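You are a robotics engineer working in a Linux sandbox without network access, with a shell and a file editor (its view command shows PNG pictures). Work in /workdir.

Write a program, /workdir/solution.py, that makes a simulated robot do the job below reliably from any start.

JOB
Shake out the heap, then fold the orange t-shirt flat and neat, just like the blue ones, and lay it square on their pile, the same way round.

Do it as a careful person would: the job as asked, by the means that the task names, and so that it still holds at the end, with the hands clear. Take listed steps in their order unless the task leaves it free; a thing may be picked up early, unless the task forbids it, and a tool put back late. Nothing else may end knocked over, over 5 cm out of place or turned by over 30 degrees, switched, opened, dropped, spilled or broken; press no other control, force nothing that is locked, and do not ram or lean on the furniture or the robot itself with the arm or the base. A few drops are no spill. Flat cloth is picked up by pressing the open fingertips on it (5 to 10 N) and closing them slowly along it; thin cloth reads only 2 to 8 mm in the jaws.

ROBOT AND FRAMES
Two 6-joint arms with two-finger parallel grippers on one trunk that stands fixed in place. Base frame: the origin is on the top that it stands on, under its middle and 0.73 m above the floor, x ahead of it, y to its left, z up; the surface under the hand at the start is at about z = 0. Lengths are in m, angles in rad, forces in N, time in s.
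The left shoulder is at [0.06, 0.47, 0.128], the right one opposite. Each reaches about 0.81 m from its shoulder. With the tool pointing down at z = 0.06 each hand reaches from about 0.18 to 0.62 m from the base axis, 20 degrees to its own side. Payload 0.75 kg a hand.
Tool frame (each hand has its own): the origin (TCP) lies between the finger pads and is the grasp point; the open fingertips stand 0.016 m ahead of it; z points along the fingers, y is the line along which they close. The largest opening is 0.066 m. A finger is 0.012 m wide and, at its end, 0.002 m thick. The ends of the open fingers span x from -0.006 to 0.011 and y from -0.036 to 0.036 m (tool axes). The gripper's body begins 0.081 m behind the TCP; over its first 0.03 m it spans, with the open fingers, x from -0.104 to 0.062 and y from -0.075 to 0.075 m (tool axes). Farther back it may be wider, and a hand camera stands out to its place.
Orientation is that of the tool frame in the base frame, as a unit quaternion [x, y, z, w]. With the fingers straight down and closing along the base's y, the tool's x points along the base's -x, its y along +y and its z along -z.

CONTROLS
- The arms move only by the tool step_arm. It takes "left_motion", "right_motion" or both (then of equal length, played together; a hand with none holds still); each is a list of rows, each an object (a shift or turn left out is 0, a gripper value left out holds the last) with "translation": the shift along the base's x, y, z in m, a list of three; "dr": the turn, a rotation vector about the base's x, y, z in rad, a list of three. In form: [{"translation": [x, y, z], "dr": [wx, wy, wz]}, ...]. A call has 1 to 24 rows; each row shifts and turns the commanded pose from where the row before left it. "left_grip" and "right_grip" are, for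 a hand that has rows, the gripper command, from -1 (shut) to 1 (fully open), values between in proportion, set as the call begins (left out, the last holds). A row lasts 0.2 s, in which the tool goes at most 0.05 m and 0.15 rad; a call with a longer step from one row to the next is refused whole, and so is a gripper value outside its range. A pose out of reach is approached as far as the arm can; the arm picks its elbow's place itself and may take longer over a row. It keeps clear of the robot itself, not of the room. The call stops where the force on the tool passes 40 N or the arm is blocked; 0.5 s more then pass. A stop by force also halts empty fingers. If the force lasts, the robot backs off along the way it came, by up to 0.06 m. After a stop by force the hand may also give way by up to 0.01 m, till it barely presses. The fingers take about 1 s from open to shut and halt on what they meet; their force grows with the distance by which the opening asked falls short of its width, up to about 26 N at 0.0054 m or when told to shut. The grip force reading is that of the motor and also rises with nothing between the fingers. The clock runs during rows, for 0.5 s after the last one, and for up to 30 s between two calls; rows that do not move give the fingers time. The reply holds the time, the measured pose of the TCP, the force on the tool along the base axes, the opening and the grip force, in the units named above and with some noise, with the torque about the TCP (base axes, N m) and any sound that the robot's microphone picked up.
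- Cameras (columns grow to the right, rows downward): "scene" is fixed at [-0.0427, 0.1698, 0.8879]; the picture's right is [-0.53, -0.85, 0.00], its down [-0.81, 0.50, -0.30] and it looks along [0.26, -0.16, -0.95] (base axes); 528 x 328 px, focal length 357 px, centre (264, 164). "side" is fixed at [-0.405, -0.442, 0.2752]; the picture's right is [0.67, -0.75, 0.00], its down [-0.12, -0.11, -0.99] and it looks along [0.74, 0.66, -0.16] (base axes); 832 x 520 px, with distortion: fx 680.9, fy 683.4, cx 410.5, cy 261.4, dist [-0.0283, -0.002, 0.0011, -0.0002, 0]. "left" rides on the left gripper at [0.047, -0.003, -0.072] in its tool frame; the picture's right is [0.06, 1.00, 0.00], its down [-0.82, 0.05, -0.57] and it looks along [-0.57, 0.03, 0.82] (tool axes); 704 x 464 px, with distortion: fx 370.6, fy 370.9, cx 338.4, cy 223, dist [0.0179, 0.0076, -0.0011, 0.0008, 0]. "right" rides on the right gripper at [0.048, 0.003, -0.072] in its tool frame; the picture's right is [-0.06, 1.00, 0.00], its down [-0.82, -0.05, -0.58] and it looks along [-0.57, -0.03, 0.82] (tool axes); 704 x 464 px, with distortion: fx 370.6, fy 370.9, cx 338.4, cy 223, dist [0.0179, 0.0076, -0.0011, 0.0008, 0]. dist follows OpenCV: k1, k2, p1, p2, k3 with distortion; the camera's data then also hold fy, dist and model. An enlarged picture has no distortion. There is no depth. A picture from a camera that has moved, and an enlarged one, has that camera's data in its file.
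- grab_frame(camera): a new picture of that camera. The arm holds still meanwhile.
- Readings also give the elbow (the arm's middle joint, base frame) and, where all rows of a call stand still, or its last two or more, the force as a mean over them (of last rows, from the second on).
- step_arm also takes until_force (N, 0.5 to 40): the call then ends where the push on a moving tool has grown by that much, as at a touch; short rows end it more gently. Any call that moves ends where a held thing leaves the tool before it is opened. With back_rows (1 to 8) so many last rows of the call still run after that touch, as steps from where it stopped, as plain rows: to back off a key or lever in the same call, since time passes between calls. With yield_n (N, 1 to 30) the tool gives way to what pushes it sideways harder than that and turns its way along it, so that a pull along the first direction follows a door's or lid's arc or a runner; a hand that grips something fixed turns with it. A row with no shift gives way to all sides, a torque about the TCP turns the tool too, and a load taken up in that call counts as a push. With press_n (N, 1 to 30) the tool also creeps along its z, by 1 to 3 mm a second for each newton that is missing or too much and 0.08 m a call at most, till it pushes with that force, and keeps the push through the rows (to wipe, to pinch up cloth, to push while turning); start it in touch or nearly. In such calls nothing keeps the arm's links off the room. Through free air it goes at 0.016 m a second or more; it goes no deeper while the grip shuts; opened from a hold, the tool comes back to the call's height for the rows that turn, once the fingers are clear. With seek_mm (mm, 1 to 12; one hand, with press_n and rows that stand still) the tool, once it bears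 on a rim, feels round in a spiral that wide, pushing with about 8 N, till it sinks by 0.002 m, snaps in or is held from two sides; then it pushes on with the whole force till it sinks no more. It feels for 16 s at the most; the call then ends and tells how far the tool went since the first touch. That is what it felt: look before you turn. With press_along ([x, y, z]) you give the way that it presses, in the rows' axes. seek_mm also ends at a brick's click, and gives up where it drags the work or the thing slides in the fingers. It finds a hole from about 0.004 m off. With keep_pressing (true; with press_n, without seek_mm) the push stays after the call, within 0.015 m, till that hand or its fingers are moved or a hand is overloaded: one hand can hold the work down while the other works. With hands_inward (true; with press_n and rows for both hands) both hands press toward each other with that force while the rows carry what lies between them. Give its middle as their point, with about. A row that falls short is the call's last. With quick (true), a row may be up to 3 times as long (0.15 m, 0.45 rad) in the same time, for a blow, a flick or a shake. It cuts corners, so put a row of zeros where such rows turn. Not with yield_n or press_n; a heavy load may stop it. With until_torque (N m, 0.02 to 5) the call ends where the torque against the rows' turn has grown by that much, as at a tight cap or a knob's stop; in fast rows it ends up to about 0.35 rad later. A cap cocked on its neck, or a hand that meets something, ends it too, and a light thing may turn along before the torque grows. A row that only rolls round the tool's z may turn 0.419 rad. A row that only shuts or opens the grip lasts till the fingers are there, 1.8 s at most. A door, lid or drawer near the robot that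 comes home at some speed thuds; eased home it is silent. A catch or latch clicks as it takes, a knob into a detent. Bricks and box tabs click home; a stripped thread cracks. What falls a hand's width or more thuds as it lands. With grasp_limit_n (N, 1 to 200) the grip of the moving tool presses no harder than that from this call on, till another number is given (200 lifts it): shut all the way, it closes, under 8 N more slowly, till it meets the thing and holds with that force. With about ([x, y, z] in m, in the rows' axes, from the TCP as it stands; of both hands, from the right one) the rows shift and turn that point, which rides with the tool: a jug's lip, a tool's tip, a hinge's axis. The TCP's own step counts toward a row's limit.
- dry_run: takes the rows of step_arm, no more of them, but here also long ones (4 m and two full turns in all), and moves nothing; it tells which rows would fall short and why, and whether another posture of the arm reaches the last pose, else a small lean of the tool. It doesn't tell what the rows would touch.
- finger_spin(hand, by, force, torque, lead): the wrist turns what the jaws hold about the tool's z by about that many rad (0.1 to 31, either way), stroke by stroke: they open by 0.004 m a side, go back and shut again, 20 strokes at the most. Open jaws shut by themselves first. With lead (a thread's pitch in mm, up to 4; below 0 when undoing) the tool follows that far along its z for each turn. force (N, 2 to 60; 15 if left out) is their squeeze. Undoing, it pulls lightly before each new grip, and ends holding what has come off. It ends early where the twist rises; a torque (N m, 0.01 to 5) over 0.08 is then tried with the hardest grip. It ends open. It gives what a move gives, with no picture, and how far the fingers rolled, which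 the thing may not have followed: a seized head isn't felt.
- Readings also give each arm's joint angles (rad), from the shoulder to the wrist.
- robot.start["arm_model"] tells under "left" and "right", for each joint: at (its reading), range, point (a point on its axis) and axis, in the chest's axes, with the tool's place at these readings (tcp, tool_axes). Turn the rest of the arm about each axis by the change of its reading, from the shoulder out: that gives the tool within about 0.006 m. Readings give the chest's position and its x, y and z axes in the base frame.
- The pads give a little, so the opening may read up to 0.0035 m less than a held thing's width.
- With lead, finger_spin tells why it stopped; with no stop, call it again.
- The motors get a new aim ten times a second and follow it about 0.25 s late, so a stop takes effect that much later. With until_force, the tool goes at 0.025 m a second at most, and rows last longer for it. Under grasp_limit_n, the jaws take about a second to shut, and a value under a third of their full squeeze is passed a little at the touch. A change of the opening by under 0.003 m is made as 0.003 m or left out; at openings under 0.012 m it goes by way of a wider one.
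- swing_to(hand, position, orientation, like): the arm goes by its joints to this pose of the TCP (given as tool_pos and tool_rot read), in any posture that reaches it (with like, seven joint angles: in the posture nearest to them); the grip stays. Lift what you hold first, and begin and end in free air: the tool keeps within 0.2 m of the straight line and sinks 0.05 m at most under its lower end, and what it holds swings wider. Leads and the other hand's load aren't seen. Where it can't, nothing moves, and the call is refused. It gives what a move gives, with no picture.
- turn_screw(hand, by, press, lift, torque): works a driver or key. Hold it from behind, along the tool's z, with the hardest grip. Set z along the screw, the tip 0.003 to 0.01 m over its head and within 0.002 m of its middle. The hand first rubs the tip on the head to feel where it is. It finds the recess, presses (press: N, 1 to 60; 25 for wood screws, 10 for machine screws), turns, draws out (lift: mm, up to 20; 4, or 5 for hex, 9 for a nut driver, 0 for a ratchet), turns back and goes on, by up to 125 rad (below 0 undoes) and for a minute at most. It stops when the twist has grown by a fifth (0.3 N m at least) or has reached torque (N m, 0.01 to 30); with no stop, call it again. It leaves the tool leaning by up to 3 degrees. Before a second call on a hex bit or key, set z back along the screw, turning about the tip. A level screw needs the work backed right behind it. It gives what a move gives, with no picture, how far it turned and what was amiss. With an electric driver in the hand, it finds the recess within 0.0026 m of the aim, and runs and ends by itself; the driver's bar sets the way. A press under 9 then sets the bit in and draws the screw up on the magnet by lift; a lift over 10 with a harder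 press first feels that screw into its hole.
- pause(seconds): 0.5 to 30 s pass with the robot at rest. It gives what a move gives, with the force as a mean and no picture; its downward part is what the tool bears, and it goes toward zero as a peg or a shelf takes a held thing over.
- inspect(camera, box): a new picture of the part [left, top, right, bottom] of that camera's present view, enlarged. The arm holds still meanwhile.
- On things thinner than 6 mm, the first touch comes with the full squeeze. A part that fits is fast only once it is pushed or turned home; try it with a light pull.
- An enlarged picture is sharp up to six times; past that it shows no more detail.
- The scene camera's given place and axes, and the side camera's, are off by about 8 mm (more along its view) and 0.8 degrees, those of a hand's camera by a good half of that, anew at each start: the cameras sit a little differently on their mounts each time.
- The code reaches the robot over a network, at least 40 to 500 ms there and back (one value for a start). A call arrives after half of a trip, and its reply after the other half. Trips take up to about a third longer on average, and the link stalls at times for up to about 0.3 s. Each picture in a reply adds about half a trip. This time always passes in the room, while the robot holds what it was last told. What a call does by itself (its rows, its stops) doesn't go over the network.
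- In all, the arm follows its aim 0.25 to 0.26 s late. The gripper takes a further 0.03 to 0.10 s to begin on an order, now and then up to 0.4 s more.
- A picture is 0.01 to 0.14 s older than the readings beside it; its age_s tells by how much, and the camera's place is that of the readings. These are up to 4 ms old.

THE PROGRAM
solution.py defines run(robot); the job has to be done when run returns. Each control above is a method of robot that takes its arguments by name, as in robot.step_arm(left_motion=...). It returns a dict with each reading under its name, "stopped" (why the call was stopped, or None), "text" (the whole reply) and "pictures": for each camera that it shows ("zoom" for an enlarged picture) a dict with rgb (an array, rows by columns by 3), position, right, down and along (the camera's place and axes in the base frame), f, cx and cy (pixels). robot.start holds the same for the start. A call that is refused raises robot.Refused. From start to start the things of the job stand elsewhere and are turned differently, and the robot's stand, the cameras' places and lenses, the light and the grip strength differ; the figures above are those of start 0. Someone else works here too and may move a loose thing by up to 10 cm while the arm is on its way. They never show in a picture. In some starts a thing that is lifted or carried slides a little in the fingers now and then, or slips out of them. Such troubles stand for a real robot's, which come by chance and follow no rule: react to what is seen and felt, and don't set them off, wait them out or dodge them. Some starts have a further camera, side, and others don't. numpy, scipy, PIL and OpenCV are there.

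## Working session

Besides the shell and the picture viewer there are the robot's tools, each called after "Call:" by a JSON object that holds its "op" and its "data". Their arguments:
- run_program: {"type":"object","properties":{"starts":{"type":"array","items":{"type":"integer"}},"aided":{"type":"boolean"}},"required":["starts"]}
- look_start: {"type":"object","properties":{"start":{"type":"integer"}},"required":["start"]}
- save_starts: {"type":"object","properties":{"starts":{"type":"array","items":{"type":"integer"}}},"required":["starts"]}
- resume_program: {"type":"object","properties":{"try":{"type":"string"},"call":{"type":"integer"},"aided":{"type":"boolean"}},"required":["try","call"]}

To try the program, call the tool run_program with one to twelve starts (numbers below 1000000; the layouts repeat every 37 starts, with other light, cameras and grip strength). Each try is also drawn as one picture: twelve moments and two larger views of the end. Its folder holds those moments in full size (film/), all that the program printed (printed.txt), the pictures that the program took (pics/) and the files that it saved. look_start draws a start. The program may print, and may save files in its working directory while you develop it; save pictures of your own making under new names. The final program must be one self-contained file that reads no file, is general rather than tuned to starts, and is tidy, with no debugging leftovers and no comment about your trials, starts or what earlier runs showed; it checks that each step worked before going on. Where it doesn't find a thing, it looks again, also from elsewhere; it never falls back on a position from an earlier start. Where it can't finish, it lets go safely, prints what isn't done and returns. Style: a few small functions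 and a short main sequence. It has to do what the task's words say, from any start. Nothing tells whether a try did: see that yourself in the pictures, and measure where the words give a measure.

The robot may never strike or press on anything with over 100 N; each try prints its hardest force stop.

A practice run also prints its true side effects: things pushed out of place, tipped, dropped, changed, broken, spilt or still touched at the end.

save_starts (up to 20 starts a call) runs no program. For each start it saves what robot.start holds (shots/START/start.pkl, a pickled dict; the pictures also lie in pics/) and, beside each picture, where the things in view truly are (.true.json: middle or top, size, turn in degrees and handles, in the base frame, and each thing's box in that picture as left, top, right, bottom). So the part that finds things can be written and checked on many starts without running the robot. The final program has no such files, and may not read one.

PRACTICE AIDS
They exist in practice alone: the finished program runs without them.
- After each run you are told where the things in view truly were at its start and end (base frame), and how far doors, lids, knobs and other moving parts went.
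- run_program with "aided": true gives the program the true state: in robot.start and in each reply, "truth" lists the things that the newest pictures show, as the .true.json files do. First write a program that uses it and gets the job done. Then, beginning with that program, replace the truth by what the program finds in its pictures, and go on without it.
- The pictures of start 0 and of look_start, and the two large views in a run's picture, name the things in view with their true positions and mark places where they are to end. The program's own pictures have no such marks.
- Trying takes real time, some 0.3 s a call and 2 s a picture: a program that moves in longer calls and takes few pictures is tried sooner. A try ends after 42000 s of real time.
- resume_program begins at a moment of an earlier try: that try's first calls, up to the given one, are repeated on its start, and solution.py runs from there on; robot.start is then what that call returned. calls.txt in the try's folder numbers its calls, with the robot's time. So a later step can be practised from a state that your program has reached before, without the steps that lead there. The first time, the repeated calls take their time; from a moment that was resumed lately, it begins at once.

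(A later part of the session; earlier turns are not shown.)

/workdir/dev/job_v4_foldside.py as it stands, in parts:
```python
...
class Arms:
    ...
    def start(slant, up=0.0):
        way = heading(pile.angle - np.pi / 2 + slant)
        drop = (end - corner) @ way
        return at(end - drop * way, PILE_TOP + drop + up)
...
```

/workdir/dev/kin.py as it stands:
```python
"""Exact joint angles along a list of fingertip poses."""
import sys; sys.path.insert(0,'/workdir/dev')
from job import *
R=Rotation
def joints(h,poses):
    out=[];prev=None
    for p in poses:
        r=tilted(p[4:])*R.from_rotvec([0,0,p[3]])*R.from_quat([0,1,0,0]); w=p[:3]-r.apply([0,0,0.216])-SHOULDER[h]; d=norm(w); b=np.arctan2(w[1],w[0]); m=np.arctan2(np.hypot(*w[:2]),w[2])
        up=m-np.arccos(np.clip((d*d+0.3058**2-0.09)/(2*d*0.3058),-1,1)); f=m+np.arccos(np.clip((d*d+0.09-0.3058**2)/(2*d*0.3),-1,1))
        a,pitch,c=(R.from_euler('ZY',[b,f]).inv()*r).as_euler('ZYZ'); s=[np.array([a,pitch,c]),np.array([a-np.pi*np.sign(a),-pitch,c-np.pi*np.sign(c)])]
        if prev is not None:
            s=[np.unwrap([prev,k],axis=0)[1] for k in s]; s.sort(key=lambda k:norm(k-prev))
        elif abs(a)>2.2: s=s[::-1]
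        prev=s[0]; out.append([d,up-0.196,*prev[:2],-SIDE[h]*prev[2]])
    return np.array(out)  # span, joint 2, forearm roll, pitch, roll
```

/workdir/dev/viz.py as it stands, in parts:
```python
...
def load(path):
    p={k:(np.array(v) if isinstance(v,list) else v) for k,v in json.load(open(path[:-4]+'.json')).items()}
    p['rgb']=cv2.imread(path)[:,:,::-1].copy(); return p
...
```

```bash
cd /workdir && sed -n 800,1200p dev/job.py; cat dev/hook.py; cat dev/build
```

```text
def spread_and_fold_sides(arms, table):
    """Shake the shirt and turn it over until it lies flat on its front, then fold in both sides."""
    site, turns = None, 0
    for tolerance in np.linspace(0.6, 1.5, 22):
        taken = turns < 6 and take_side(arms, table, site)
        if not taken:
            site, turns = None, 0
            shake_out(arms, table)
            continue
        (hem_hand, holds), turns = taken, turns + 1
        site, flat = lay_to_fold(arms, table, table.sites[hem_hand], holds, tolerance)
        if not flat:
            put_down(arms)
            continue
        fold_side(arms, table, site, holds, -1, HALF_WIDTH)
        strip = fold_far_side(arms, table, site, tolerance)
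        if strip:
            return strip
    raise Setback("the shirt would not lie flat")


def slide(arms, hand, site, goal, b=0.0, z=0.0):
    """Press the open fingers on the shirt's middle line, b from the site's middle, and slide it to the goal."""
    turn, xy = goal.angle - site.angle, site.point(0, b)
    spots = {hand: (xy, direction(xy - SHOULDER[hand][:2]) - turn / 2)}
    arms.hover(spots, FULL_GAP, z)
    arms.touch(spots, z + 0.004)
    height, yaw = arms.aim[hand][2:4]
    arms.press({hand: [arms.pose(hand, goal.point(0, b), height, yaw + turn)]}, step=0.02)
    arms.let_go([hand], FULL_GAP)


def squared(cloth, site):
    """The site, turned little from the given one, of the rectangle round the cloth, and that rectangle's size."""
    points = GRID[cloth]
    site = min((site._replace(angle=site.angle + turn) for turn in np.arange(-0.78, 0.79, 0.01)),
               key=lambda s: np.ptp(np.percentile(s.local(points[::3]), (1, 99), axis=0), axis=0).prod())
    low, high = np.percentile(site.local(points), (0, 100), axis=0)
    return site._replace(middle=site.point(*(low + high) / 2)), high - low + CELL


def corner(cloth, site, side, end, inside):
    """The spot, in the site's axes, that lies so far inside one side and one end of the cloth."""
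    a, b = (site.local(GRID[cloth]) * (side, end)).T
    line = np.percentile(a[abs(np.percentile(b, 97) - 0.03 - b) < 0.015], 98) + 0.004 - inside[0]
    return np.array([line, np.percentile(b[abs(line - a) < 0.008], 99) + 0.002 - inside[1]]) * (side, end)


def edge_grip(hand, across, inward, pitch):
    """The tilt of a hand on an edge that runs along across from the right hand: inward along it, and by pitch to its left."""
    return turned(np.array([-SIDE[hand] * inward, pitch]), across)


def fold_in_half(arms, table, site):
    """Slide the hem to where both hands reach it, draw the shirt back by it, and lay it on the shoulders."""
    far, near = site.hem_hand, OTHER[site.hem_hand]
    goal = Site((0.21, -0.135 * SIDE[far]) - arms.offset[near], 0.0, far)
    slide(arms, near, site, goal, -0.13)
    cloth, _ = table.look()
    site, size = squared(cloth, goal)
    note("strip", site.middle.round(3), round(site.angle, 3), size.round(3), "fill", round(area(cloth) / size.prod(), 2))
    require(0.19 < size[0] < 0.24 and size[1] > 0.45, "the sides are not folded in neatly")
    across, sides, inward = site.angle + np.pi * (far == "right"), {near: -1, far: 1}, {near: 0.1, far: 0.45}
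    holds = {h: corner(cloth, site, side, 1, (0.024, 0.018)) for h, side in sides.items()}
    spots = {h: (site.point(*q), site.angle, edge_grip(h, across, inward[h], -0.12)) for h, q in holds.items()}
    require(arms.take(spots, cloth, 0.045, 0.0015), "the hem could not be picked up")
    starts = np.array([site.local(arms.tip(h)[:2]) for h in sides])
    wider = sum(side * (holds[h] - corner(cloth, site, side, -1, (0.032, 0.058)))[0] for h, side in sides.items())

    def lead(way):
        paths = {h: [arms.pose(h, site.point(*q[i]), z, site.angle, edge_grip(h, across, inward[h], pitch)) for q, z, pitch in way]
                 for i, h in enumerate(sides)}
        arms.carry(paths, step=0.045)
        arms.settle({h: path[-1] for h, path in paths.items()})
    lead([(starts + (0, 0.03), 0.04, 0), (starts + (0, 0.18), 0.06, -0.2)])
    starts += (0, 0.18)
    shoulder = corner(table.look()[0], site, 1, -1, (0.032, 0.058))
    way = shoulder - holds[far] - (0, 0.18)
    note("way", way.round(3), round(wider, 3))
    way = np.clip(way, (-0.05, -0.44), (0.05, -0.33))
    ends = starts[1] + way + turned(starts - starts[1], direction(way) + np.pi / 2)
    ends[0, 0] += np.clip(wider, 0.008, 0.03)  # a slack hem lets the front come taut when the sides are gripped
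    lead([(starts + part * (ends - starts), z, pitch) for part, z, pitch in ((0.2, 0.15, 0), (0.5, 0.17, 0.2), (0.78, 0.135, 0.5), (0.95, 0.07, 0.6), (1, 0.022, 0.6))])
    arms.let_go(brush=site.point(0, -0.035) - site.middle)
    return site


def side_grip(hand, middle, across, turn, dip, grip=(0, 0)):
    """The pose of a hand that has one side of the folded shirt between its fingers, the shirt turned over by turn.

    The fingertips are at grip (outward, toward the fold) from middle."""
    inward, to_fold = at(-SIDE[hand] * heading(across), 0), at(np.cos(turn) * heading(across + np.pi / 2), -np.sin(turn))
    tip, (c, s) = middle - grip[0] * inward + grip[1] * to_fold, heading(SKEW[hand])
    ahead = c * inward + s * to_fold
    tilt = np.array(within_reach(tip - SHOULDER[hand], None, (np.arccos(-ahead[2]) - dip) * heading(direction(ahead)))[1:])
    yaw = direction(tilted(-tilt).apply(SIDE[hand] * (c * to_fold - s * inward)))
    return np.array([*tip, np.unwrap([across + SIDE[hand] * (np.pi / 2 - turn), yaw])[1], *tilt])


def spot_fingers(arms, cloth):
    """Correct the hands' offsets by where the tips of their upper fingers show against the cloth."""
    view = top_view(arms.robot.grab_frame(camera="scene")["pictures"]["scene"], 0.044)
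    notches = grown(grown(largest(orange(view) & grown(cloth, 0.03)), 0.03), -0.034) & ~orange(view)
    for h in HANDS:
        ahead = heading(direction(arms.aim[h][4:]))
        tip = arms.tip(h)[:2] + 0.01 * ahead
        finger = GRID[notches & (norm(GRID - tip, axis=2) < 0.035)]
        if len(finger) > 15 and sample(depth_in(view.any(2)), tip) > 0.035:
            arms.offset[h] = arms.offset[h] + tip - finger[np.argsort(finger @ ahead)[-10:]].mean(0)
            note("finger", h, len(finger), (tip - finger[np.argsort(finger @ ahead)[-10:]].mean(0)).round(3), arms.offset[h].round(3))


def scoop(arms, cloth, edges, across, depths):
    """Slide each hand's lower finger under an edge of the folded shirt, and close on it."""
    inward, spots = {h: -SIDE[h] * heading(across) for h in HANDS}, {}
    for h in HANDS:
        _, _, _, yaw, *tilt = side_grip(h, at(edges[h], 0.02), across, 0, STEEP)
        spots[h] = edges[h] - 0.012 * inward[h], yaw, tilt
    arms.hover(spots, 0.05, 0.021)
    arms.touch(spots, 0.021)
    arms.creep({h: edges[h] + 0.032 * inward[h] for h in HANDS})
    spot_fingers(arms, cloth)
    arms.creep({h: edges[h] + depths[h] * inward[h] for h in HANDS})
    look(arms)
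    arms.go({h: 5 * [arms.aim[h]] for h in HANDS}, 0)


def take_shoulders(arms, table, site):
    """Grip all layers at both sides of the folded shirt, just short of its hem. Returns each hand's distance from the fold."""
    depths = {"left": 0.046, "right": 0.05}
    for _ in range(3):
        cloth, _ = table.look()
        site, size = squared(cloth, site)
        note("packet", site.middle.round(3), round(site.angle, 3), size.round(3), "fill", round(area(cloth) / size.prod(), 2))
        require(all(abs(size - (0.215, 0.255)) < 0.025), "the shirt is not folded to the size of the others")
        across, b = site.angle % np.pi, np.clip(2 * size[1] - 0.445, 0.065, 0.09) - size[1] / 2
        row = GRID[cloth & (abs(site.local(GRID)[..., 1] - b) < 0.01)]
        scoop(arms, cloth, {h: site.point(site.local(row[np.argmax(SIDE[h] * row @ heading(across))])[0], b) for h in HANDS}, across, depths)
        if all(arms.holds(h, ALL_LAYERS) for h in HANDS):
            drops = {h: size[1] / 2 - 0.015 - site.local(arms.tip(h)[:2])[1] for h in HANDS}
            way = (0, 0.036, STEEP), (0.015, 0.087, LEVEL)
            arms.carry({h: [side_grip(h, at(arms.measured(h)[:2] + by * heading(across + np.pi / 2), z), across, 0, dip) for by, z, dip in way]
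                        for h in HANDS}, step=0.012)
            with suppress(Setback):
                arms.tauten()
            return drops
        depths = {h: depth + 0.012 * (not arms.holds(h, ALL_LAYERS)) for h, depth in depths.items()}
        arms.slip_out(HANDS, 0.035, 0.036)
    raise Setback("the folded shirt could not be picked up")


def turn_collar_away(arms, table, site, pile):
    """Slide the folded shirt round to where each hand gets at one side, the left one clear of the pile."""
    middles = np.linspace((0.245, -0.04), (0.19, -0.18), 15)
    middle = middles[np.argmin(np.maximum(pile.local(middles + (0.14, 0.23))[:, 0], -0.16))]
    hand = OTHER[site.hem_hand]
    goal = Site(middle - arms.offset[hand], 1.78 - np.pi * (site.hem_hand == "right"), site.hem_hand)
    for _ in range(3):
        site, _ = squared(table.look()[0], site)
        if abs(site.angle - goal.angle) < 0.14:
            break
        slide(arms, hand, site, goal)
        site = goal
    return site


def lay_on_pile(arms, table, site, pile):
    """Lift the shirt by its shoulders, which turns its front up, and draw it onto the pile, the fold first."""
    drops = take_shoulders(arms, table, turn_collar_away(arms, table, site, pile))
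    arms.offset = {h: np.zeros(2) for h in HANDS}
    drop, uneven = (drops["left"] + drops["right"]) / 2, np.arcsin((drops["right"] - drops["left"]) / norm(arms.apart()))
    held, across = (arms.tip("left") + arms.tip("right"))[:2] / 2, direction(arms.apart()) - uneven
    grips = {h: (norm(arms.apart()) / 2 - 0.004) * heading(SIDE[h] * uneven) for h in HANDS}
    note("span", round(norm(arms.apart()), 3), round(drop, 3), round(uneven, 2))
    look(arms)

    def shortfall(x, y, z, *turns):
        arm = side_grip("right", (x, y, z), *turns, LEVEL, grips["right"])[:3] - SHOULDER["right"]
        return at(arm, 0) * max(0, 1 - FARTHEST / norm(arm))

    def both(*way):
        return [side_grip(h, way[:3] - shortfall(*way), *way[3:], LEVEL, grips[h]) for h in HANDS]

    def lead(way):
        paths = dict(zip(HANDS, zip(*(both(*w) for w in way))))
        for rest in (0, -1, -1):  # a stretched arm may cut a move short
            with suppress(Setback):
                arms.carry({h: path[rest:] for h, path in paths.items()}, step=0.04)
                return {h: path[-1] for h, path in paths.items()}
            require(all(map(arms.holds, HANDS)), "the folded shirt slipped from the fingers")
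        raise Setback("the arms did not get to the pile")

    def rising(b, z, angle, turn):
        return [*held + b * heading(across + np.pi / 2), z, angle, turn]

    def landing(ahead, up, turn, swing=0.0):
        return [*pile.point(0, 0.12 + (ahead - 1) * drop), PILE_TOP + up * drop, pile.angle + 0.03 + swing, turn]
    end = landing(0, 0.22, np.pi)
    short = norm(shortfall(*end))  # the left hand makes up for it alone, which swings the shirt back
    swing = 2.5 * short * (short > 0.015)
    note("short", round(short, 3))
    lead([rising(0.01, 0.13, across, 0.6), rising(0.03, 0.2, min(across, 1.7), 1.25), rising(0, 0.1 + drop, 1.45, 1.7)])
    look(arms)
    arms.settle(lead(np.linspace(rising(0, 0.1 + drop, 1.45, 1.7), landing(1.1, 1.2, 1.9), 5)[1:]))
    arms.settle(lead([landing(1.08, 0.95, 2), landing(0.6, 0.7, 2.4, swing / 2), landing(0.2, 0.45, 2.9, swing), landing(0, 0.33 if swing else 0.22, np.pi, swing)]))
    look(arms)
    if swing:
        arms.slip_out(["right"], PILE_TOP + 0.058, RELEASE)
        pose = side_grip("left", end[:3], *end[3:], LEVEL, grips["left"])
        arms.carry({"left": [moved(pose, (0, 0, 0.01))]}, step=0.01)
        arms.settle({"left": pose})
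        look(arms)
    arms.slip_out(["left"] if swing else HANDS, PILE_TOP + 0.058, RELEASE)


def survey(arms, xy, z):
    """The left hand's view from above xy, as a map of the plane at height z."""
    yaw = direction(xy - SHOULDER["left"][:2]) + WRIST_ROLL  # rolled over and leaning out, its camera looks straight down
    pose = arms.pose("left", xy - arms.offset["left"] + 0.04 * heading(yaw), 0.42, yaw, -0.76 * heading(yaw))
    arms.go({"left": 2 * [pose]}, FULL_GAP, 0.1)
    return top_view(arms.robot.grab_frame(camera="left")["pictures"]["left"], z)


def bulk(patch, like):
    """The site and size of a folded shirt, leaving aside what sticks out."""
    site, _ = squared(patch, like)
    low, high = np.percentile(site.local(GRID[patch]), (4, 96), axis=0)
    return site._replace(middle=site.point(*(low + high) / 2)), (high - low) / 0.92


def pile_from_above(arms):
    """The site of the top blue shirt in the left hand's view, the fold taking the place of the hem."""
    for angle in (-0.5, 0.1, -1.1):
        xy = SHOULDER["left"][:2] + 0.53 * heading(angle)
        for _ in range(4):
            view = survey(arms, xy, PILE_TOP - 0.005)
            top = largest(blue(view))
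            if area(top) < 0.008:
                break
            seen, size = bulk(top, Site(xy, 0.0, "right"))
            note("blue", seen.middle.round(3), size.round(3))
            if norm(seen.middle - xy) < 0.015 and 0.03 < area(top) < 0.07:
                seams = ndimage.gaussian_gradient_magnitude(np.log(channels(view)[2] + 1), 1.5)
                ways = [seen._replace(angle=seen.angle + turn * np.pi / 2) for turn in (-1, 0, 1, 2)]
                note("collar", [round(100 * seams[norm(GRID - way.point(0, -0.055), axis=2) < 0.03].mean(), 2) for way in ways])
                return max(ways, key=lambda way: seams[norm(GRID - way.point(0, -0.055), axis=2) < 0.03].mean())
            xy = seen.middle
    raise Setback("the blue pile was not found")


def find_pile(arms):
    """The pile's site as it is seen from above, and as measured from close by."""
    kept, arms.offset["left"] = arms.offset["left"], np.zeros(2)
    seen = pile = pile_from_above(arms)
    top = filled(np.array([pile.point(*q) for q in np.vstack([FOLDED, FOLDED[::-1] * (-1, 1)])]))
    corners = []
    for q, turn, z in (FOLDED[3], -0.8, 0.1), (FOLDED[3], -0.8, 0.055), (FOLDED[1], 0.3, 0.055):
        xy, yaw = pile.point(*q), pile.angle + turn
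        arms.go({"left": [arms.pose("left", xy - (0.02 + 0.5 * z) * heading(yaw), PILE_TOP + up, yaw) for up in (0.13, z)]}, step=0.07)
        arms.sight("left", xy, top, blue, PILE_TOP - 0.005)
        corners.append(xy + arms.offset["left"])
    arms.go({"left": [arms.shifted("left", (0, 0, 0.06)), arms.parked("left")]}, step=0.09)
    arms.offset["left"] = kept
    pile = pile._replace(angle=pile.angle + direction((pile.local(corners[1]) - pile.local(corners[2]))[::-1]) - direction((FOLDED[3] - FOLDED[1])[::-1]))
    pile = pile._replace(middle=pile.middle + corners[1] - pile.point(*FOLDED[3]))
    note("pile", pile.middle.round(3), round(np.degrees(pile.angle), 1), "seen", seen.middle.round(3), round(seen.angle, 3))
    return seen, pile


def square_up(arms, seen, pile, misses):
    """Make sure from above that the shirt lies neatly on the pile, sliding it if need be; its first miss is added to misses."""
    for slides in range(3):
        view = survey(arms, seen.middle, PILE_TOP + 0.015)
        arms.go({"left": [arms.parked("left")]}, step=0.1)
        cloth = grown(grown(largest(orange(view)), 0.06), -0.06)  # with the print, which may show pale
        require(area(cloth) > 0.03 and shows_print(view, cloth), "the shirt does not lie face up on the pile")
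        site, size = bulk(cloth, seen)
        shift, turn, sun = site.middle - seen.middle, site.angle - seen.angle, chest_print(view, cloth)
        sticks_out, off_middle = np.max(abs(site.local(GRID[cloth])) - size / 2), norm(site.local(GRID[sun].mean(0)) - (0, 0.072))
        rumpled = wrinkles(view, grown(cloth, -0.016) & ~grown(sun, 0.008) & (norm(GRID - site.point(0, -0.11), axis=2) > 0.08))
        off_edges = max(abs(seen.local(site.middle)) + abs(size - PILE_SIZE) / 2) + 0.05 * abs(turn)
        note("result", seen.local(site.middle).round(3), round(turn, 3), size.round(3), "out %.3f fill %.2f wr %.3f mid %.3f edge %.3f blue %.4f" % (sticks_out, area(cloth) / size.prod(), rumpled, off_middle, off_edges, area(largest(blue(view)))))
        look(arms)
        if not slides:
            misses.append(np.clip([*shift, turn], (-0.02, -0.02, -0.1), (0.02, 0.02, 0.1)))
        require(sticks_out < 0.016 and rumpled < 0.038 and off_middle < 0.017 and area(cloth) > 0.9 * size.prod() and all(abs(size - PILE_SIZE) < 0.02),
                "the shirt on the pile is not neat")
        if off_edges < 0.02 + 0.0015 * slides and area(largest(blue(view))) < 0.009:
            return
        if slides < 2:
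            beyond = 0.019 * heading(direction(shift))  # the arm and the layers both give
            slide(arms, "left", Site(pile.middle + shift, pile.angle + turn, "right"), Site(pile.middle - beyond, pile.angle, "right"), z=PILE_TOP + 0.006)
    raise Setback("the shirt is not square on the pile")


RELEASE = 0.02


def look(arms): pass


def start_over(arms):
    """Bring what the hands still hold to the middle of the table, and let go."""
    for holding in (False, True):
        hands = [h for h in HANDS if arms.holds(h) == holding]
        with suppress(Setback):
            if hands and holding:
                arms.go({h: [arms.shifted(h, (0, 0, max(0, 0.3 - arms.aim[h][2])))] + [arms.pose(h, (0.22, 0.1 * SIDE[h]), z) for z in (0.4, 0.12)] for h in hands})
        with suppress(Setback):
            if hands:
                arms.let_go(hands)


def run(robot):
    arms, table, misses, setbacks = Arms(robot), None, [np.zeros(3)], []
    with suppress(Setback):
        arms.go({h: [arms.pose(h, (0.3, 0.52 * SIDE[h]), 0.24)] for h in HANDS})
    while len(setbacks) < 20 and arms.now["time_s"] < 2400:
        try:
            table = table or Table(arms)
            if len(setbacks) > 1 and setbacks[-1] == setbacks[-2]:
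                loosen(arms, table)
            site = fold_in_half(arms, table, spread_and_fold_sides(arms, table))
            seen, pile = find_pile(arms)
            *shift, turn = 0.5 * np.sum(misses, 0)
            lay_on_pile(arms, table, site, Site(pile.middle - shift, pile.angle - turn, pile.hem_hand))
            square_up(arms, seen, pile, misses)
            return print("Done: the orange shirt lies folded on the pile.")
        except (Setback, robot.Refused) as setback:
            print("Setback:", setback)
            note("SETBACK", setback)
            setbacks.append(str(setback))
            start_over(arms)
    print("Not done: the orange shirt does not lie neatly folded on the pile.")


# ---- development wrapper
import traceback
_run=run
def run(robot):
    global note,look,take_side,square_up
    robot=Spy(robot,limit=WALL); note=robot.note
    look=lambda a:[robot.grab_frame(camera=c) for c in("side","scene") if c in robot.start["pictures"]]
    ts,sq=take_side,square_up
    def take_side(*a):
        if time.time()-robot.t0>WALL-2000: raise TimeoutError
        return ts(*a)
    def square_up(*a):
        try: sq(*a); note('ACCEPTED')
        except Setback as e:
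            if time.time()-robot.t0>WALL-3000: note('REJECTED',e); raise TimeoutError
            raise
        require(time.time()-robot.t0>WALL-3000,'trying the redo')
    try: _run(robot); look(None)
    except Exception: note('EXC',traceback.format_exc()[-400:])
#!/bin/bash
cd /workdir; (cat dev/job.py; echo; tail -n +2 dev/spy.py; echo "WALL=$1"; cat dev/hook.py) > solution.py
```

```bash
cd /workdir && ls dev runs | head -100; cat dev/spy.py; cat dev/dg; cat dev/keep; nproc; df -h . | tail -1
```

```text
dev:
__pycache__
at.py
batch.py
brief.py
build
core.py
dg
ed.py
end.py
exp1.py
ext.py
fake.py
fb.py
fing.py
first.py
fits.py
gr.py
hl.py
holds.py
hook.py
job.py
job_v10_037.py
job_v11_039.py
job_v12_040.py
job_v13_041.py
job_v14_042.py
job_v15_043.py
job_v16_044.py
job_v17_045.py
job_v18_046.py
job_v1_foldhang.py
job_v2_openhang.py
job_v3.py
job_v4_foldside.py
job_v5_open2.py
job_v6_pins.py
job_v7_dprime.py
job_v8_031.py
job_v9_032.py
judge.py
keep
kin.py
land.py
landcheck.py
last
len.py
lg
lgt.py
piles.json
pk.py
pv.py
rel.py
res.py
resume.py
rl.py
sc.py
sd.py
seq.py
shape.py
sites.py
span.py
spy.py
sqt.py
stage.py
strip.py
tr.py
tt.py
viz.py
wid.py
wr.py
z.py

runs:
004_start22
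005_start0
005_start12
005_start16
005_start26
005_start3
005_start5
006_start12
006_start15
006_start22
006_start3
006_start6
006_start9
007_start0
007_start12
007_start15
007_start19
007_start22
007_start24
007_start3
007_start31
007_start4
007_start5
007_start6
007_start9
008_start0
"""Development wrapper: logs each call to log.txt instead of printing."""
import time, json, numpy as np
class Spy:
    def __init__(s, robot, limit=1e9):
        s.limit=limit
        s.r=robot; s.start=robot.start; s.Refused=robot.Refused; s.f=open('log.txt','w',buffering=1); s.n=0; s.t0=time.time(); s.truth=None; s.last=robot.start
        s.see(robot.start)
    def see(s,r):
        for t in r.get('truth') or []:
            if 'orange' in t['name']:
                s.truth=t; s.note('   TRUTH',json.dumps({k:t[k] for k in t if k not in('name','box')}))
            if 'blue' in t['name'] and t['centre'][2]>0.035 and (t['centre'],t['yaw'])!=s.__dict__.get('blue'):
                s.blue=t['centre'],t['yaw']; s.note('   BLUE',json.dumps(s.blue))
    def note(s,*a): print(*a,file=s.f)
    def __getattr__(s,name):
        fn=getattr(s.r,name)
        def w(**k):
            if time.time()-s.t0>s.limit and name=='step_arm': raise TimeoutError
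            r=fn(**k); s.n+=1
            d={a:(len(b) if a.endswith('motion') else (round(b,2) if isinstance(b,float) else b)) for a,b in k.items() if a!='press_along'}
            m=f"{s.n} {name} {' '.join(f'{a}={b}' for a,b in d.items())} w={time.time()-s.t0:.0f}".replace('_motion','')
            if 'left_tool_pos' in r:
                s.last=r; m+=f" t={r['time_s']}"
                for h in ('left','right'):
                    if h+'_motion' in k: m+=f" {h[0].upper()}{r[h+'_tool_pos']} F{r[h+'_ft_force']} q={r[h+'_joint angles'][6]:.1f} n={r[h+'_gripper_force']:.0f} g={r[h+'_finger_gap']}"
                x=[l for l in r['text'].split('\n') if not l.startswith(('left_','right_','chest','time_s','stops so')) and 'joints allow' not in l]
                if x: m+=' !! '+' | '.join(x)[:260]
            s.note(m); s.see(r); return r
        return w
#!/bin/bash
cd /workdir; for d in runs/$1*; do echo "== $d"; awk '/ w=/{match($0,/ w=[0-9]+/); w=substr($0,RSTART+3,RLENGTH-3); n=$1} /^hold/{printf "%s%s ", ($2=="True"?"V":"S"), $3} /^laid/{s=$0; sub(/.*\] /,"",s); split(s,a," "); printf "(%s/%s%s) ", a[1], a[5], (a[9]=="True"?"p":"")} /^span 0.[3-9]/{printf "SHAKE "} /^fit.*far/{s=$0; sub(/.*\] /,"",s); split(s,a," "); printf "[far %s %s %s] ", $5,$6,a[5]} /^(SETB|strip|packet|span 0.1|result|ACC|REJ|pile|RELEASE|short)/{gsub(/ +/," "); printf "\n  #%s w%s %s ", n, w, substr($0,1,135)} /Error/{printf "\n  #%s w%s %s", n,w,$0} END{print ""}' $d/log.txt; done
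#!/bin/bash
# keep RUN: copy a run's scene and hand pictures to a place that survives
cd /workdir; for d in runs/$1*; do k=keep/$(basename $d); mkdir -p $k; cp -n $d/pics/* $k/ 2>/dev/null; done; du -sh keep
2
/dev/vda        252G  7.5G   74G  10% /
```

```bash
cd /workdir && timeout 300 python3 dev/res.py '046*' 7 280; cat dev/at.py
```

```text
"""at.py cols W half RUN:call,call ... : crops round the true shirt of the pictures taken in these calls"""
import sys,json,re; sys.path.insert(0,'/workdir/dev')
from viz import *
def pictures(r):
    out={};n={};t=None;last=None
    for l in open(f'/workdir/runs/{r}/log.txt'):
        if 'TRUTH' in l:
            t=json.loads(l.split('TRUTH')[1])['centre']
            if last: out[last][1]=t
        m=re.match(r'(\d+) grab_frame camera=(\w+)',l)
        if m:
            n[m[2]]=n.get(m[2],0)+1; fs=sorted(glob.glob(f'/workdir/keep/{r}/*_{m[2]}.png')); last=int(m[1]); out[last]=[fs[min(n[m[2]],len(fs)-1)],t,m[2]]
    return out
if __name__=='__main__':
    cols,W,half=int(sys.argv[1]),int(sys.argv[2]),float(sys.argv[3]); ims=[];L=[]
    for a in sys.argv[4:]:
        r,calls=a.split(':'); r=r.replace('_','_start'); P=pictures(r)
        for i in map(int,calls.split(',')):
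            f,c,_=P[i]; p=load(f); c=np.array(c); u,v=project(p,c); s=half*p['f']/np.linalg.norm(c-p['position']); k=W/2/s
            ims.append(cv2.warpAffine(p['rgb'][:,:,::-1].copy(),np.array([[k,0,W/2-k*u],[0,k,W*0.4-k*v]]),(W,int(W*.8)),flags=cv2.INTER_CUBIC)); L.append(f"{r.split('start')[1]}#{i}")
    sheet(ims,cols,'/workdir/pics/m0.png',labels=L)
```

View /workdir/pics/m0.png

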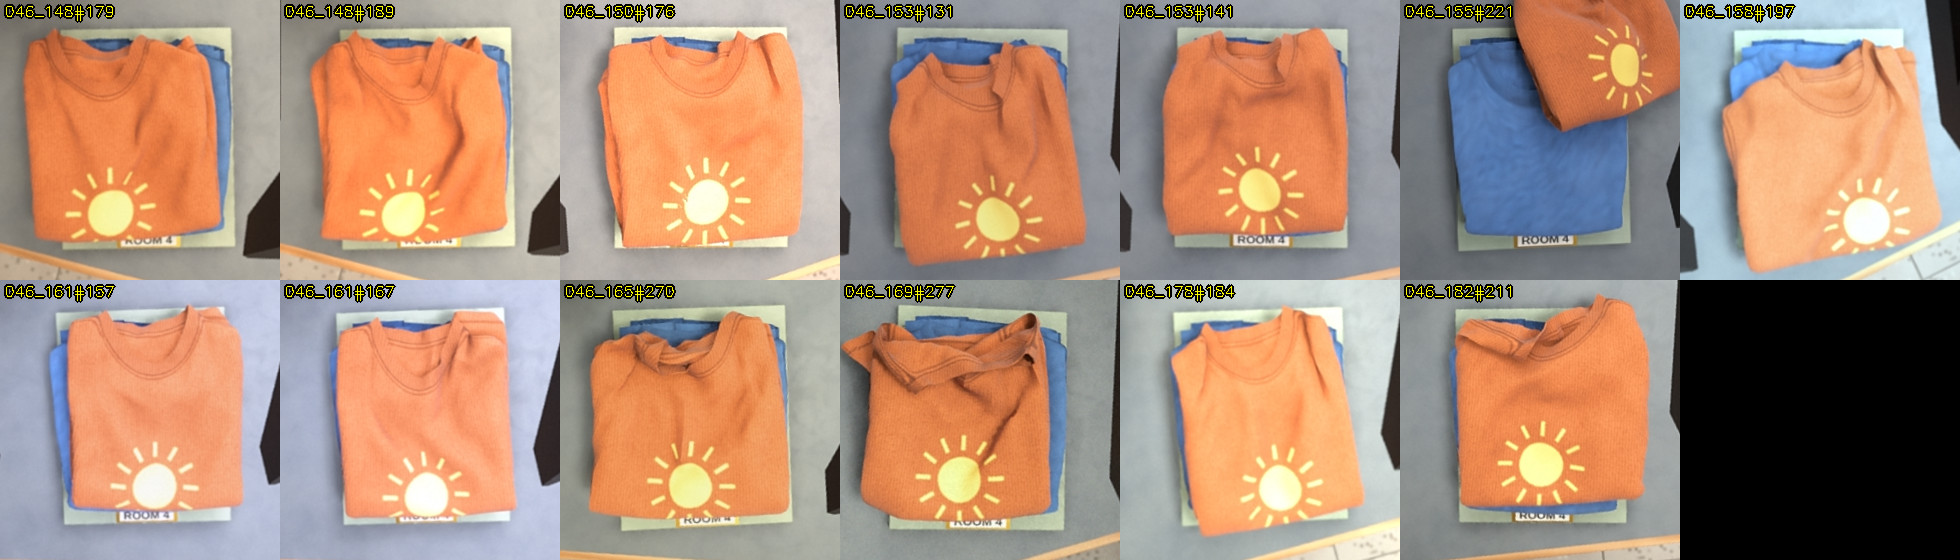

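```bash
cd /workdir && dev/dg 046
```

```text
== runs/046_start148
SHAKE S0.27 (1.05/3.75) V0.315 (1.15/2.3p) V0.334 (0.17/0.53) [far 0.068, 0.097] 0.67] 
  #94 w2378 strip [0.159 0.121] -0.17 [0.206 0.486] fill 0.91 
  #120 w2819 pile [0.485 0.157] 59.8 seen [0.489 0.154] 0.951 
  #148 w3218 packet [ 0.169 -0.18 ] -1.272 [0.221 0.25 ] fill 0.89 
  #160 w3552 span 0.168 0.169 0.07 
  #162 w3556 short 0.0 
  #180 w4006 result [-0.022 -0.001] 0.04 [0.212 0.227] out 0.014 fill 1.00 wr 0.035 mid 0.016 edge 0.026 blue 0.0000 
  #190 w4131 result [-0.011 0.001] 0.04 [0.21 0.224] out 0.014 fill 1.00 wr 0.062 mid 0.013 edge 0.014 blue 0.0000 
  #192 w4133 REJECTED the shirt on the pile is not neat 
  #192 w4133     if time.time()-robot.t0>WALL-3000: note('REJECTED',e); raise TimeoutError
  #192 w4133 TimeoutError
== runs/046_start150
SHAKE 
  #40 w876 SETBACK the shirt hangs bunched up SHAKE S0.399 (0.3/0.64) [far 0.006, 0.105] 0.39] 
  #105 w2735 strip [0.215 0.147] -0.04 [0.221 0.489] fill 0.9 
  #128 w3076 pile [0.554 0.262] 25.6 seen [0.55 0.262] 0.46 
  #136 w3251 packet [ 0.265 -0.026] -1.292 [0.223 0.259] fill 0.89 
  #148 w3586 span 0.159 0.165 0.0 
  #150 w3592 short 0.041 
  #177 w4331 result [0.004 0.001] 0.06 [0.22 0.226] out 0.008 fill 1.01 wr 0.034 mid 0.005 edge 0.013 blue 0.0000 
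  #179 w4333 ACCEPTED 
== runs/046_start153
SHAKE S0.382 (0.27/0.54) [far 3.161, 0.104] 0.51] 
  #64 w1494 strip [ 0.203 -0.133] -0.06 [0.207 0.499] fill 0.91 
  #88 w1984 pile [0.556 0.252] 33.2 seen [0.559 0.246] 0.6 
  #96 w2179 packet [ 0.251 -0.045] 1.69 [0.214 0.258] fill 0.88 
  #108 w2671 span 0.144 0.168 0.02 
  #110 w2693 short 0.032 
  #132 w3487 result [0.005 0.02 ] 0.14 [0.203 0.226] out 0.010 fill 1.00 wr 0.032 mid 0.005 edge 0.028 blue 0.0017 
  #142 w3625 result [-0.006 -0.005] 0.0 [0.203 0.222] out 0.011 fill 1.00 wr 0.027 mid 0.012 edge 0.008 blue 0.0000 
  #144 w3627 ACCEPTED 
== runs/046_start155
SHAKE S0.372 (0.19/0.5) [far -0.094, 0.108] 0.84] 
  #79 w1356 strip [0.183 0.118] -0.2 [0.258 0.494] fill 0.79 
  #79 w1356 SETBACK the sides are not folded in neatly S0.403 (0.43/0.86) S0.403 (0.51/1.01) S0.396 (0.24/0.48p) S0.394 (0.25/0.51) [far -0.015, 0.104] 0.46] 
  #159 w3364 strip [0.196 0.125] -0.09 [0.214 0.491] fill 0.91 
  #185 w3806 pile [0.542 0.256] 46.7 seen [0.537 0.24 ] 0.801 
  #193 w3960 packet [ 0.228 -0.073] -1.332 [0.217 0.256] fill 0.87 
  #205 w4408 span 0.147 0.167 -0.01 
  #207 w4420 short 0.011 
  #222 w4791 result [ 0.063 -0.129] 0.32 [0.167 0.199] out 0.010 fill 1.00 wr 0.036 mid 0.027 edge 0.159 blue 0.0328 
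  #224 w4793 REJECTED the shirt on the pile is not neat 
  #224 w4793     if time.time()-robot.t0>WALL-3000: note('REJECTED',e); raise TimeoutError
  #224 w4793 TimeoutError
== runs/046_start157
SHAKE S0.278 
  #44 w1105 SETBACK stopped in row 16 (left hand): the held thing left the tool; the commanded pose is now the measured one SHAKE SHAKE V0.374 (1.11/2.22) SHAKE 
  #262 w5127 SETBACK the end of the shirt could not be picked up 
  #265 w5215     if time.time()-robot.t0>WALL-2000: raise TimeoutError
  #265 w5215 TimeoutError
== runs/046_start158
SHAKE SHAKE V0.322 (0.49/0.98) S0.391 (0.42/0.85p) S0.395 (0.13/0.26) [far 3.153, 0.109] 0.33] 
  #112 w2765 strip [ 0.191 -0.132] -0.02 [0.222 0.488] fill 0.9 
  #135 w3242 pile [0.571 0.249] 19.6 seen [0.555 0.239] 0.39 
  #143 w3411 packet [ 0.242 -0.061] 1.68 [0.234 0.249] fill 0.89 
  #156 w3659 packet [ 0.244 -0.06 ] 1.72 [0.236 0.251] fill 0.87 
  #168 w4037 span 0.159 0.171 -0.03 
  #170 w4064 short 0.049 
  #198 w4818 result [0.01 0.02] 0.23 [0.222 0.208] out 0.012 fill 0.98 wr 0.042 mid 0.030 edge 0.041 blue 0.0044 
  #200 w4820 REJECTED the shirt on the pile is not neat 
  #200 w4820     if time.time()-robot.t0>WALL-3000: note('REJECTED',e); raise TimeoutError
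  #200 w4820 TimeoutError
== runs/046_start161
SHAKE S0.358 (0.68/1.35) S0.397 (0.19/0.81p) S0.399 (0.21/0.44) [far -0.022, 0.103] 0.21] 
  #88 w1942 strip [0.198 0.122] 0.01 [0.194 0.489] fill 0.94 
  #112 w2458 pile [0.559 0.263] 47.8 seen [0.561 0.271] 0.821 
  #120 w2622 packet [ 0.236 -0.04 ] -1.292 [0.204 0.244] fill 0.9 
  #132 w2990 span 0.148 0.159 -0.02 
  #134 w2999 short 0.021 
  #158 w3739 result [ 0.018 -0.011] 0.01 [0.192 0.21 ] out 0.009 fill 1.00 wr 0.021 mid 0.002 edge 0.026 blue 0.0000 
  #168 w3862 result [ 0.006 -0.003] 0.07 [0.192 0.214] out 0.009 fill 1.00 wr 0.027 mid 0.007 edge 0.018 blue 0.0000 
  #170 w3864 ACCEPTED 
== runs/046_start164
SHAKE S0.38 (0.5/1.01) S0.38 (0.65/1.31) S0.393 (0.38/0.77p) S0.395 (0.67/1.34) S0.395 (0.51/1.02) S0.388 (0.52/1.03p) S0.388 (1.01/2.03) S0.388 (0.48/0.97) S0.388 (0.8/1.6p) SHAKE V0.289 (2.17/4.33) SHAKE 
  #174 w4863     if time.time()-robot.t0>WALL-2000: raise TimeoutError
  #174 w4863 TimeoutError
== runs/046_start165
SHAKE S0.381 (1.08/2.17p) S0.348 (0.95/1.91) S0.365 (0.68/1.37p) V0.337 (0.98/1.96) S0.347 (1.17/2.34p) V0.321 (1.37/2.74) SHAKE V0.342 (0.95/1.91p) SHAKE S0.397 (0.62/1.24p) S0.372 (0.26/0.53) [far 3.112, 0.108] 0.56] 
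  #211 w5021 strip [ 0.192 -0.13 ] 0.08 [0.217 0.481] fill 0.87 
  #234 w5282 pile [0.492 0.18 ] 50.4 seen [0.482 0.174] 0.831 
  #242 w5380 packet [ 0.201 -0.136] 1.74 [0.224 0.247] fill 0.86 
  #254 w5580 span 0.158 0.162 -0.04 
  #256 w5585 short 0.0 
  #271 w5798 result [-0.014 0.005] 0.07 [0.218 0.212] out 0.018 fill 1.00 wr 0.029 mid 0.005 edge 0.022 blue 0.0009 
  #273 w5799 REJECTED the shirt on the pile is not neat 
  #273 w5799     if time.time()-robot.t0>WALL-3000: note('REJECTED',e); raise TimeoutError
  #273 w5799 TimeoutError
== runs/046_start169
SHAKE S0.347 (2.34/4.69) SHAKE S0.377 (0.4/0.8) SHAKE S0.291 (0.51/1.02p) S0.388 (0.41/0.81) [far 3.123, 0.109] 0.98] 
  #193 w3968 strip [ 0.198 -0.123] -0.07 [0.218 0.51 ] fill 0.91 
  #216 w4439 pile [0.55 0.253] 30.3 seen [0.555 0.208] 0.54 
  #242 w4697 packet [ 0.249 -0.044] 1.76 [0.228 0.265] fill 0.9 
  #254 w4919 span 0.15 0.161 -0.02 
  #256 w4928 short 0.026 
  #278 w5386 result [-0.028 0.004] 0.04 [0.211 0.215] out 0.019 fill 1.00 wr 0.080 mid 0.011 edge 0.032 blue 0.0000 
  #280 w5387 REJECTED the shirt on the pile is not neat 
  #280 w5387     if time.time()-robot.t0>WALL-3000: note('REJECTED',e); raise TimeoutError
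  #280 w5387 TimeoutError
== runs/046_start178
SHAKE S0.303 (1.46/2.92p) SHAKE S0.385 (0.51/1.03p) S0.382 (0.17/0.35) [far 3.14, 0.101] 0.45] 
  #113 w3005 strip [ 0.196 -0.138] -0.12 [0.202 0.492] fill 0.92 
  #137 w3512 pile [0.491 0.185] 30.8 seen [0.483 0.185] 0.52 
  #156 w3868 packet [ 0.209 -0.148] 1.66 [0.207 0.256] fill 0.9 
  #168 w4256 span 0.141 0.173 0.06 
  #170 w4269 short 0.0 
  #185 w4642 result [0.006 0.004] 0.17 [0.187 0.226] out 0.012 fill 1.00 wr 0.031 mid 0.004 edge 0.025 blue 0.0000 
  #187 w4644 REJECTED the shirt on the pile is not neat 
  #187 w4644     if time.time()-robot.t0>WALL-3000: note('REJECTED',e); raise TimeoutError
  #187 w4644 TimeoutError
== runs/046_start182
SHAKE V0.344 (1.73/3.47p) SHAKE S0.373 (1.23/2.46p) S0.347 (0.84/1.69) S0.383 (0.45/0.89p) S0.397 (0.27/0.55) [far 3.162, 0.104] 0.64] 
  #137 w3212 strip [ 0.218 -0.133] 0.04 [0.214 0.482] fill 0.88 
  #161 w3530 pile [0.562 0.259] 37.8 seen [0.563 0.273] 0.62 
  #175 w3784 packet [ 0.26 -0.044] 1.69 [0.216 0.261] fill 0.89 
  #187 w4168 span 0.17 0.167 0.03 
  #189 w4178 short 0.023 
  #212 w4719 result [ 0.014 -0.013] 0.07 [0.214 0.215] out 0.015 fill 1.00 wr 0.027 mid 0.020 edge 0.023 blue 0.0000 
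  #214 w4721 REJECTED the shirt on the pile is not neat 
  #214 w4721     if time.time()-robot.t0>WALL-3000: note('REJECTED',e); raise TimeoutError
  #214 w4721 TimeoutError
```

```bash
cd /workdir && awk '$1>=176 && $1<=212 && /step_arm|grab/' runs/046_start182/log.txt | cut -c1-260; python3 - <<'E'
import pickle,glob
s=pickle.load(open(sorted(glob.glob('/workdir/shots/*/start.pkl'))[0],'rb'))
for j in s['arm_model']['right']['joints'] if 'joints' in s['arm_model']['right'] else s['arm_model']['right'].items(): print(j)
E
```

```text
176 step_arm left=16 right=16 left_grip=0.52 right_grip=0.52 quick=True w=3788 t=309.3 L[0.3146, 0.1347, 0.0918] F[3.1, -0.6, 4.1] q=2.5 n=0 g=0.05 R[0.3158, -0.2045, 0.0899] F[2.0, -0.2, 4.2] q=-0.6 n=0 g=0.05
177 step_arm left=1 right=1 w=3789 t=310.1 L[0.2947, 0.0997, 0.0745] F[2.4, 0.0, 3.7] q=2.5 n=0 g=0.05 R[0.3107, -0.1679, 0.0658] F[-6.6, -4.8, 3.2] q=-0.7 n=0 g=0.05
178 step_arm left=7 right=7 press_n=6 w=3791 t=312.2 L[0.2948, 0.0979, 0.0323] F[0.0, 4.7, 13.0] q=2.4 n=0 g=0.0488 R[0.3143, -0.1634, 0.0295] F[-2.3, -4.6, 12.3] q=-0.8 n=0 g=0.0488
179 step_arm left=13 right=13 press_n=3 w=3828 t=315.4 L[0.2983, 0.0585, 0.0318] F[-8.5, 11.8, 7.3] q=2.5 n=0 g=0.0496 R[0.3091, -0.1244, 0.0314] F[-4.4, -10.0, 6.6] q=-0.6 n=0 g=0.05
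180 grab_frame camera=scene w=3831
181 step_arm left=10 right=10 press_n=3 w=3877 t=318.3 L[0.287, 0.027, 0.0316] F[-5.7, 13.6, 6.3] q=2.6 n=0 g=0.05 R[0.3204, -0.1173, 0.032] F[-11.1, -7.1, 6.9] q=-0.6 n=0 g=0.0496
182 grab_frame camera=side w=3880
183 grab_frame camera=scene w=3884
184 step_arm left=5 right=5 left_grip=-1.0 right_grip=-1.0 w=3952 t=321.3 L[0.2834, 0.024, 0.0289] F[-4.3, 6.1, 1.8] q=2.6 n=18 g=0.0078 R[0.3235, -0.1192, 0.0296] F[-5.0, -4.5, 5.0] q=-0.6 n=24 g=0.0096
185 step_arm left=7 right=7 w=4022 t=323.6 L[0.2663, 0.0258, 0.091] F[4.1, -5.9, -0.2] q=2.3 n=17 g=0.0078 R[0.3116, -0.1239, 0.0849] F[5.3, 4.1, -4.9] q=-0.8 n=23 g=0.0096
186 step_arm left=1 right=1 w=4051 t=324.4 L[0.264, 0.0345, 0.0848] F[5.7, -7.9, -4.2] q=2.3 n=17 g=0.0078 R[0.3141, -0.1323, 0.0848] F[8.3, 6.5, -7.6] q=-0.8 n=24 g=0.0096
187 step_arm left=20 press_n=5 w=4168 t=329.1 L[0.2598, 0.055, 0.0839] F[8.1, -11.8, -6.1] q=2.3 n=18 g=0.0078
188 grab_frame camera=side w=4172
189 grab_frame camera=scene w=4178
190 step_arm left=15 right=15 w=4279 t=333.1 L[0.2883, 0.0478, 0.274] F[-7.0, 6.0, -7.4] q=2.1 n=17 g=0.0074 R[0.2761, -0.1316, 0.2624] F[2.9, 2.2, -8.0] q=-2.2 n=24 g=0.0096
191 grab_frame camera=side w=4284
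192 grab_frame camera=scene w=4291
193 step_arm left=12 right=12 w=4363 t=336.6 L[0.6944, 0.2021, 0.2487] F[-20.8, 1.3, -2.5] q=1.1 n=18 g=0.0078 R[0.5815, 0.0858, 0.2529] F[-15.3, -14.5, -2.8] q=-0.5 n=24 g=0.0096
194 step_arm left=2 right=2 w=4386 t=337.6 L[0.6992, 0.2057, 0.2537] F[-31.1, -1.0, -8.2] q=1.2 n=19 g=0.0081 R[0.5782, 0.0899, 0.24] F[23.5, 18.7, 3.5] q=-0.4 n=24 g=0.0096
195 step_arm left=12 right=12 w=4466 t=341.0 L[0.5832, 0.3471, 0.1137] F[1.7, -3.1, 1.9] q=-0.4 n=16 g=0.0074 R[0.4618, 0.2077, 0.1117] F[2.3, -0.7, 3.3] q=-1.6 n=24 g=0.0096
196 step_arm left=2 right=2 w=4489 t=342.0 L[0.5837, 0.3475, 0.1072] F[-25.6, -6.9, 1.6] q=-0.4 n=17 g=0.0074 R[0.4559, 0.211, 0.1097] F[8.5, 9.2, 3.4] q=-1.5 n=24 g=0.0096
197 grab_frame camera=side w=4493
198 grab_frame camera=scene w=4498
199 step_arm right=2 w=4527 t=343.4 R[0.4536, 0.2117, 0.1001] F[-3.8, -7.7, -1.0] q=-1.5 n=23 g=0.0096
200 step_arm right=7 right_grip=-0.39 w=4564 t=345.5 R[0.4192, 0.1657, 0.1096] F[12.0, 17.9, -3.5] q=-1.5 n=0 g=0.0196
201 step_arm right=15 right_grip=-0.39 quick=True w=4609 t=349.1 R[0.2943, -0.4147, 0.197] F[10.5, 1.4, 2.6] q=-0.0 n=0 g=0.0196
202 step_arm left=2 w=4623 t=350.2 L[0.5963, 0.3672, 0.1033] F[-22.0, -4.4, 2.2] q=-0.4 n=17 g=0.0074
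203 step_arm left=2 w=4639 t=351.2 L[0.5989, 0.3662, 0.0924] F[-22.6, -2.6, 2.9] q=-0.4 n=17 g=0.0074
204 step_arm left=2 w=4655 t=352.2 L[0.6005, 0.3634, 0.092] F[-23.4, -3.1, 3.5] q=-0.4 n=17 g=0.0074
205 grab_frame camera=side w=4659
206 grab_frame camera=scene w=4663
207 step_arm left=2 w=4677 t=353.6 L[0.6018, 0.3627, 0.0954] F[24.4, 3.8, -5.8] q=-0.3 n=17 g=0.0074
208 step_arm left=7 left_grip=-0.39 w=4700 t=355.7 L[0.611, 0.4188, 0.1158] F[-3.3, -1.9, -6.5] q=-0.4 n=0 g=0.0204
209 step_arm left=11 left_grip=-0.39 quick=True w=4713 t=358.5 L[0.2925, 0.4308, 0.2013] F[7.5, -1.0, 3.5] q=-0.1 n=0 g=0.0204
210 step_arm left=11 left_grip=1.0 quick=True w=4716 t=361.4 L[0.5256, 0.3134, 0.4349] F[-16.5, 2.6, -18.1] q=2.7 n=0 g=0.0659
211 grab_frame camera=left w=4717
212 step_arm left=10 quick=True w=4719 t=364.2 L[0.2909, 0.4255, 0.2048] F[7.9, -0.6, 3.8] q=-0.0 n=0 g=0.0659
('at', [0.87668, 0.14905, 0.0, 1.22417, 0.0, 1.78006, 0.87546])
('range', [[-3.05433, 3.05433], [-1.81514, 1.22173], [0.0, 0.0], [0.03491, 3.10669], [-3.05433, 3.05433], [-1.8326, 2.19911], [-3.05433, 3.05433]])
('point', [[0.06, -0.47, -0.048], [0.06, -0.47, 0.0], [0.06, -0.47, 0.0], [0.1262, -0.3905, 0.2879], [0.2516, -0.2398, 0.3271], [0.3143, -0.1644, 0.3467], [0.3136, -0.1653, 0.242]])
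('axis', [[0.0, 0.0, 1.0], [-0.7686, 0.6397, 0.0], [0.0, 0.0, 0.0], [-0.7686, 0.6397, 0.0], [0.6272, 0.7537, 0.1962], [-0.7686, 0.6397, 0.0], [-0.0075, -0.009, -0.9999]])
('slides', [False, False, False, False, False, False, False])
('tcp', [0.3129, -0.1662, 0.147])
('tool_axes', [[-1.0, -0.0004, 0.0067], [-0.0005, 1.0, -0.009], [-0.0067, -0.009, -0.9999]])
```

```bash
cd /workdir && for r in 165 169 182 155; do echo $r; grep -n "grab_frame" runs/046_start$r/log.txt | tail -14 | awk '{printf "%s %s; ", $1,$3}' | sed 's/[0-9]*://g; s/camera=//g'; echo; done; cat dev/landcheck.py; cat dev/resume.py
```

```text
165
241 scene; 242 scene; 247 scene; 249 side; 250 scene; 255 side; 256 scene; 258 side; 259 scene; 264 side; 265 scene; 270 left; 272 side; 273 scene; 
169
247 scene; 249 side; 250 scene; 255 side; 256 scene; 258 side; 259 scene; 264 side; 265 scene; 271 side; 272 scene; 277 left; 279 side; 280 scene; 
182
180 scene; 182 side; 183 scene; 188 side; 189 scene; 191 side; 192 scene; 197 side; 198 scene; 205 side; 206 scene; 211 left; 213 side; 214 scene; 
155
192 scene; 193 scene; 198 scene; 200 side; 201 scene; 206 side; 207 scene; 209 side; 210 scene; 215 side; 216 scene; 221 left; 223 side; 224 scene; 
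"""Joint margins along the scoop and landing, for the true piles."""
import sys,json; sys.path.insert(0,'/workdir/dev')
from fake import *
from kin import joints
P=json.load(open('/workdir/dev/piles.json')); np.set_printoptions(precision=2)
sb=job.steps_between; go=job.Arms.go
for n in sys.argv[1:]:
    f=Fake(int(n)); arms=Arms(f); arms.go({h:[arms.parked(h)] for h in HANDS}); table=Table(arms); arms.offset={h:np.array([0.012,-0.008]) for h in HANDS}
    x,y,a=P[n]; pile=Site(np.array([x,y]),a,'right'); site=Site(np.array([0.22,-0.05]),0.,'left'); slid(arms,0,0,site); T={h:[] for h in HANDS}
    def go2(s,paths,*a,**k):
        for h,p in paths.items():
            for u,v in zip([s.aim[h]]+list(p[:-1]),p): T[h]+=list(np.linspace(u,v,6)[1:])
        go(s,paths,*a,**k)
    job.Arms.go=go2; log=[]; job.note=lambda *a:log.append(a); lay_on_pile(arms,table,site,pile); job.Arms.go=go
    print(n,[l[1] for l in log if l[0]=='packet'],end=' ')
    for h in HANDS: J=joints(h,T[h]); print(h[0],'span %.3f j2 %.2f fr %.1f pitch %.1f..%.1f roll %.2f |'%(J[:,0].max(),J[:,1].max(),abs(J[:,2]).max(),J[:,3].min(),J[:,3].max(),abs(J[:,4]).max()),end=' ')
    print()
import glob, traceback, viz, job
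from spy import Spy
def resumed(fn, run):
    def go(robot):
        robot=Spy(robot); job.note=robot.note
        try:
            view=job.Table.view; job.Table.view=lambda s: job.top_view(viz.load(f'/workdir/runs/{run}/pics/002_scene.png'))
            arms=job.Arms(robot); table=job.Table(robot,arms.offset); job.Table.view=view
            fn(robot,arms,table)
        except Exception: robot.note('EXC',traceback.format_exc()[-500:]); print('EXC')
    return go
```

```bash
cd /workdir && timeout 200 python3 dev/at.py 6 320 0.2 046_165:255,256,258,259,264,265 046_169:255,256,258,259,264,265 046_182:188,189,191,192,197,198 046_155:206,207,209,210,215,216
```

```text
(no output)
```

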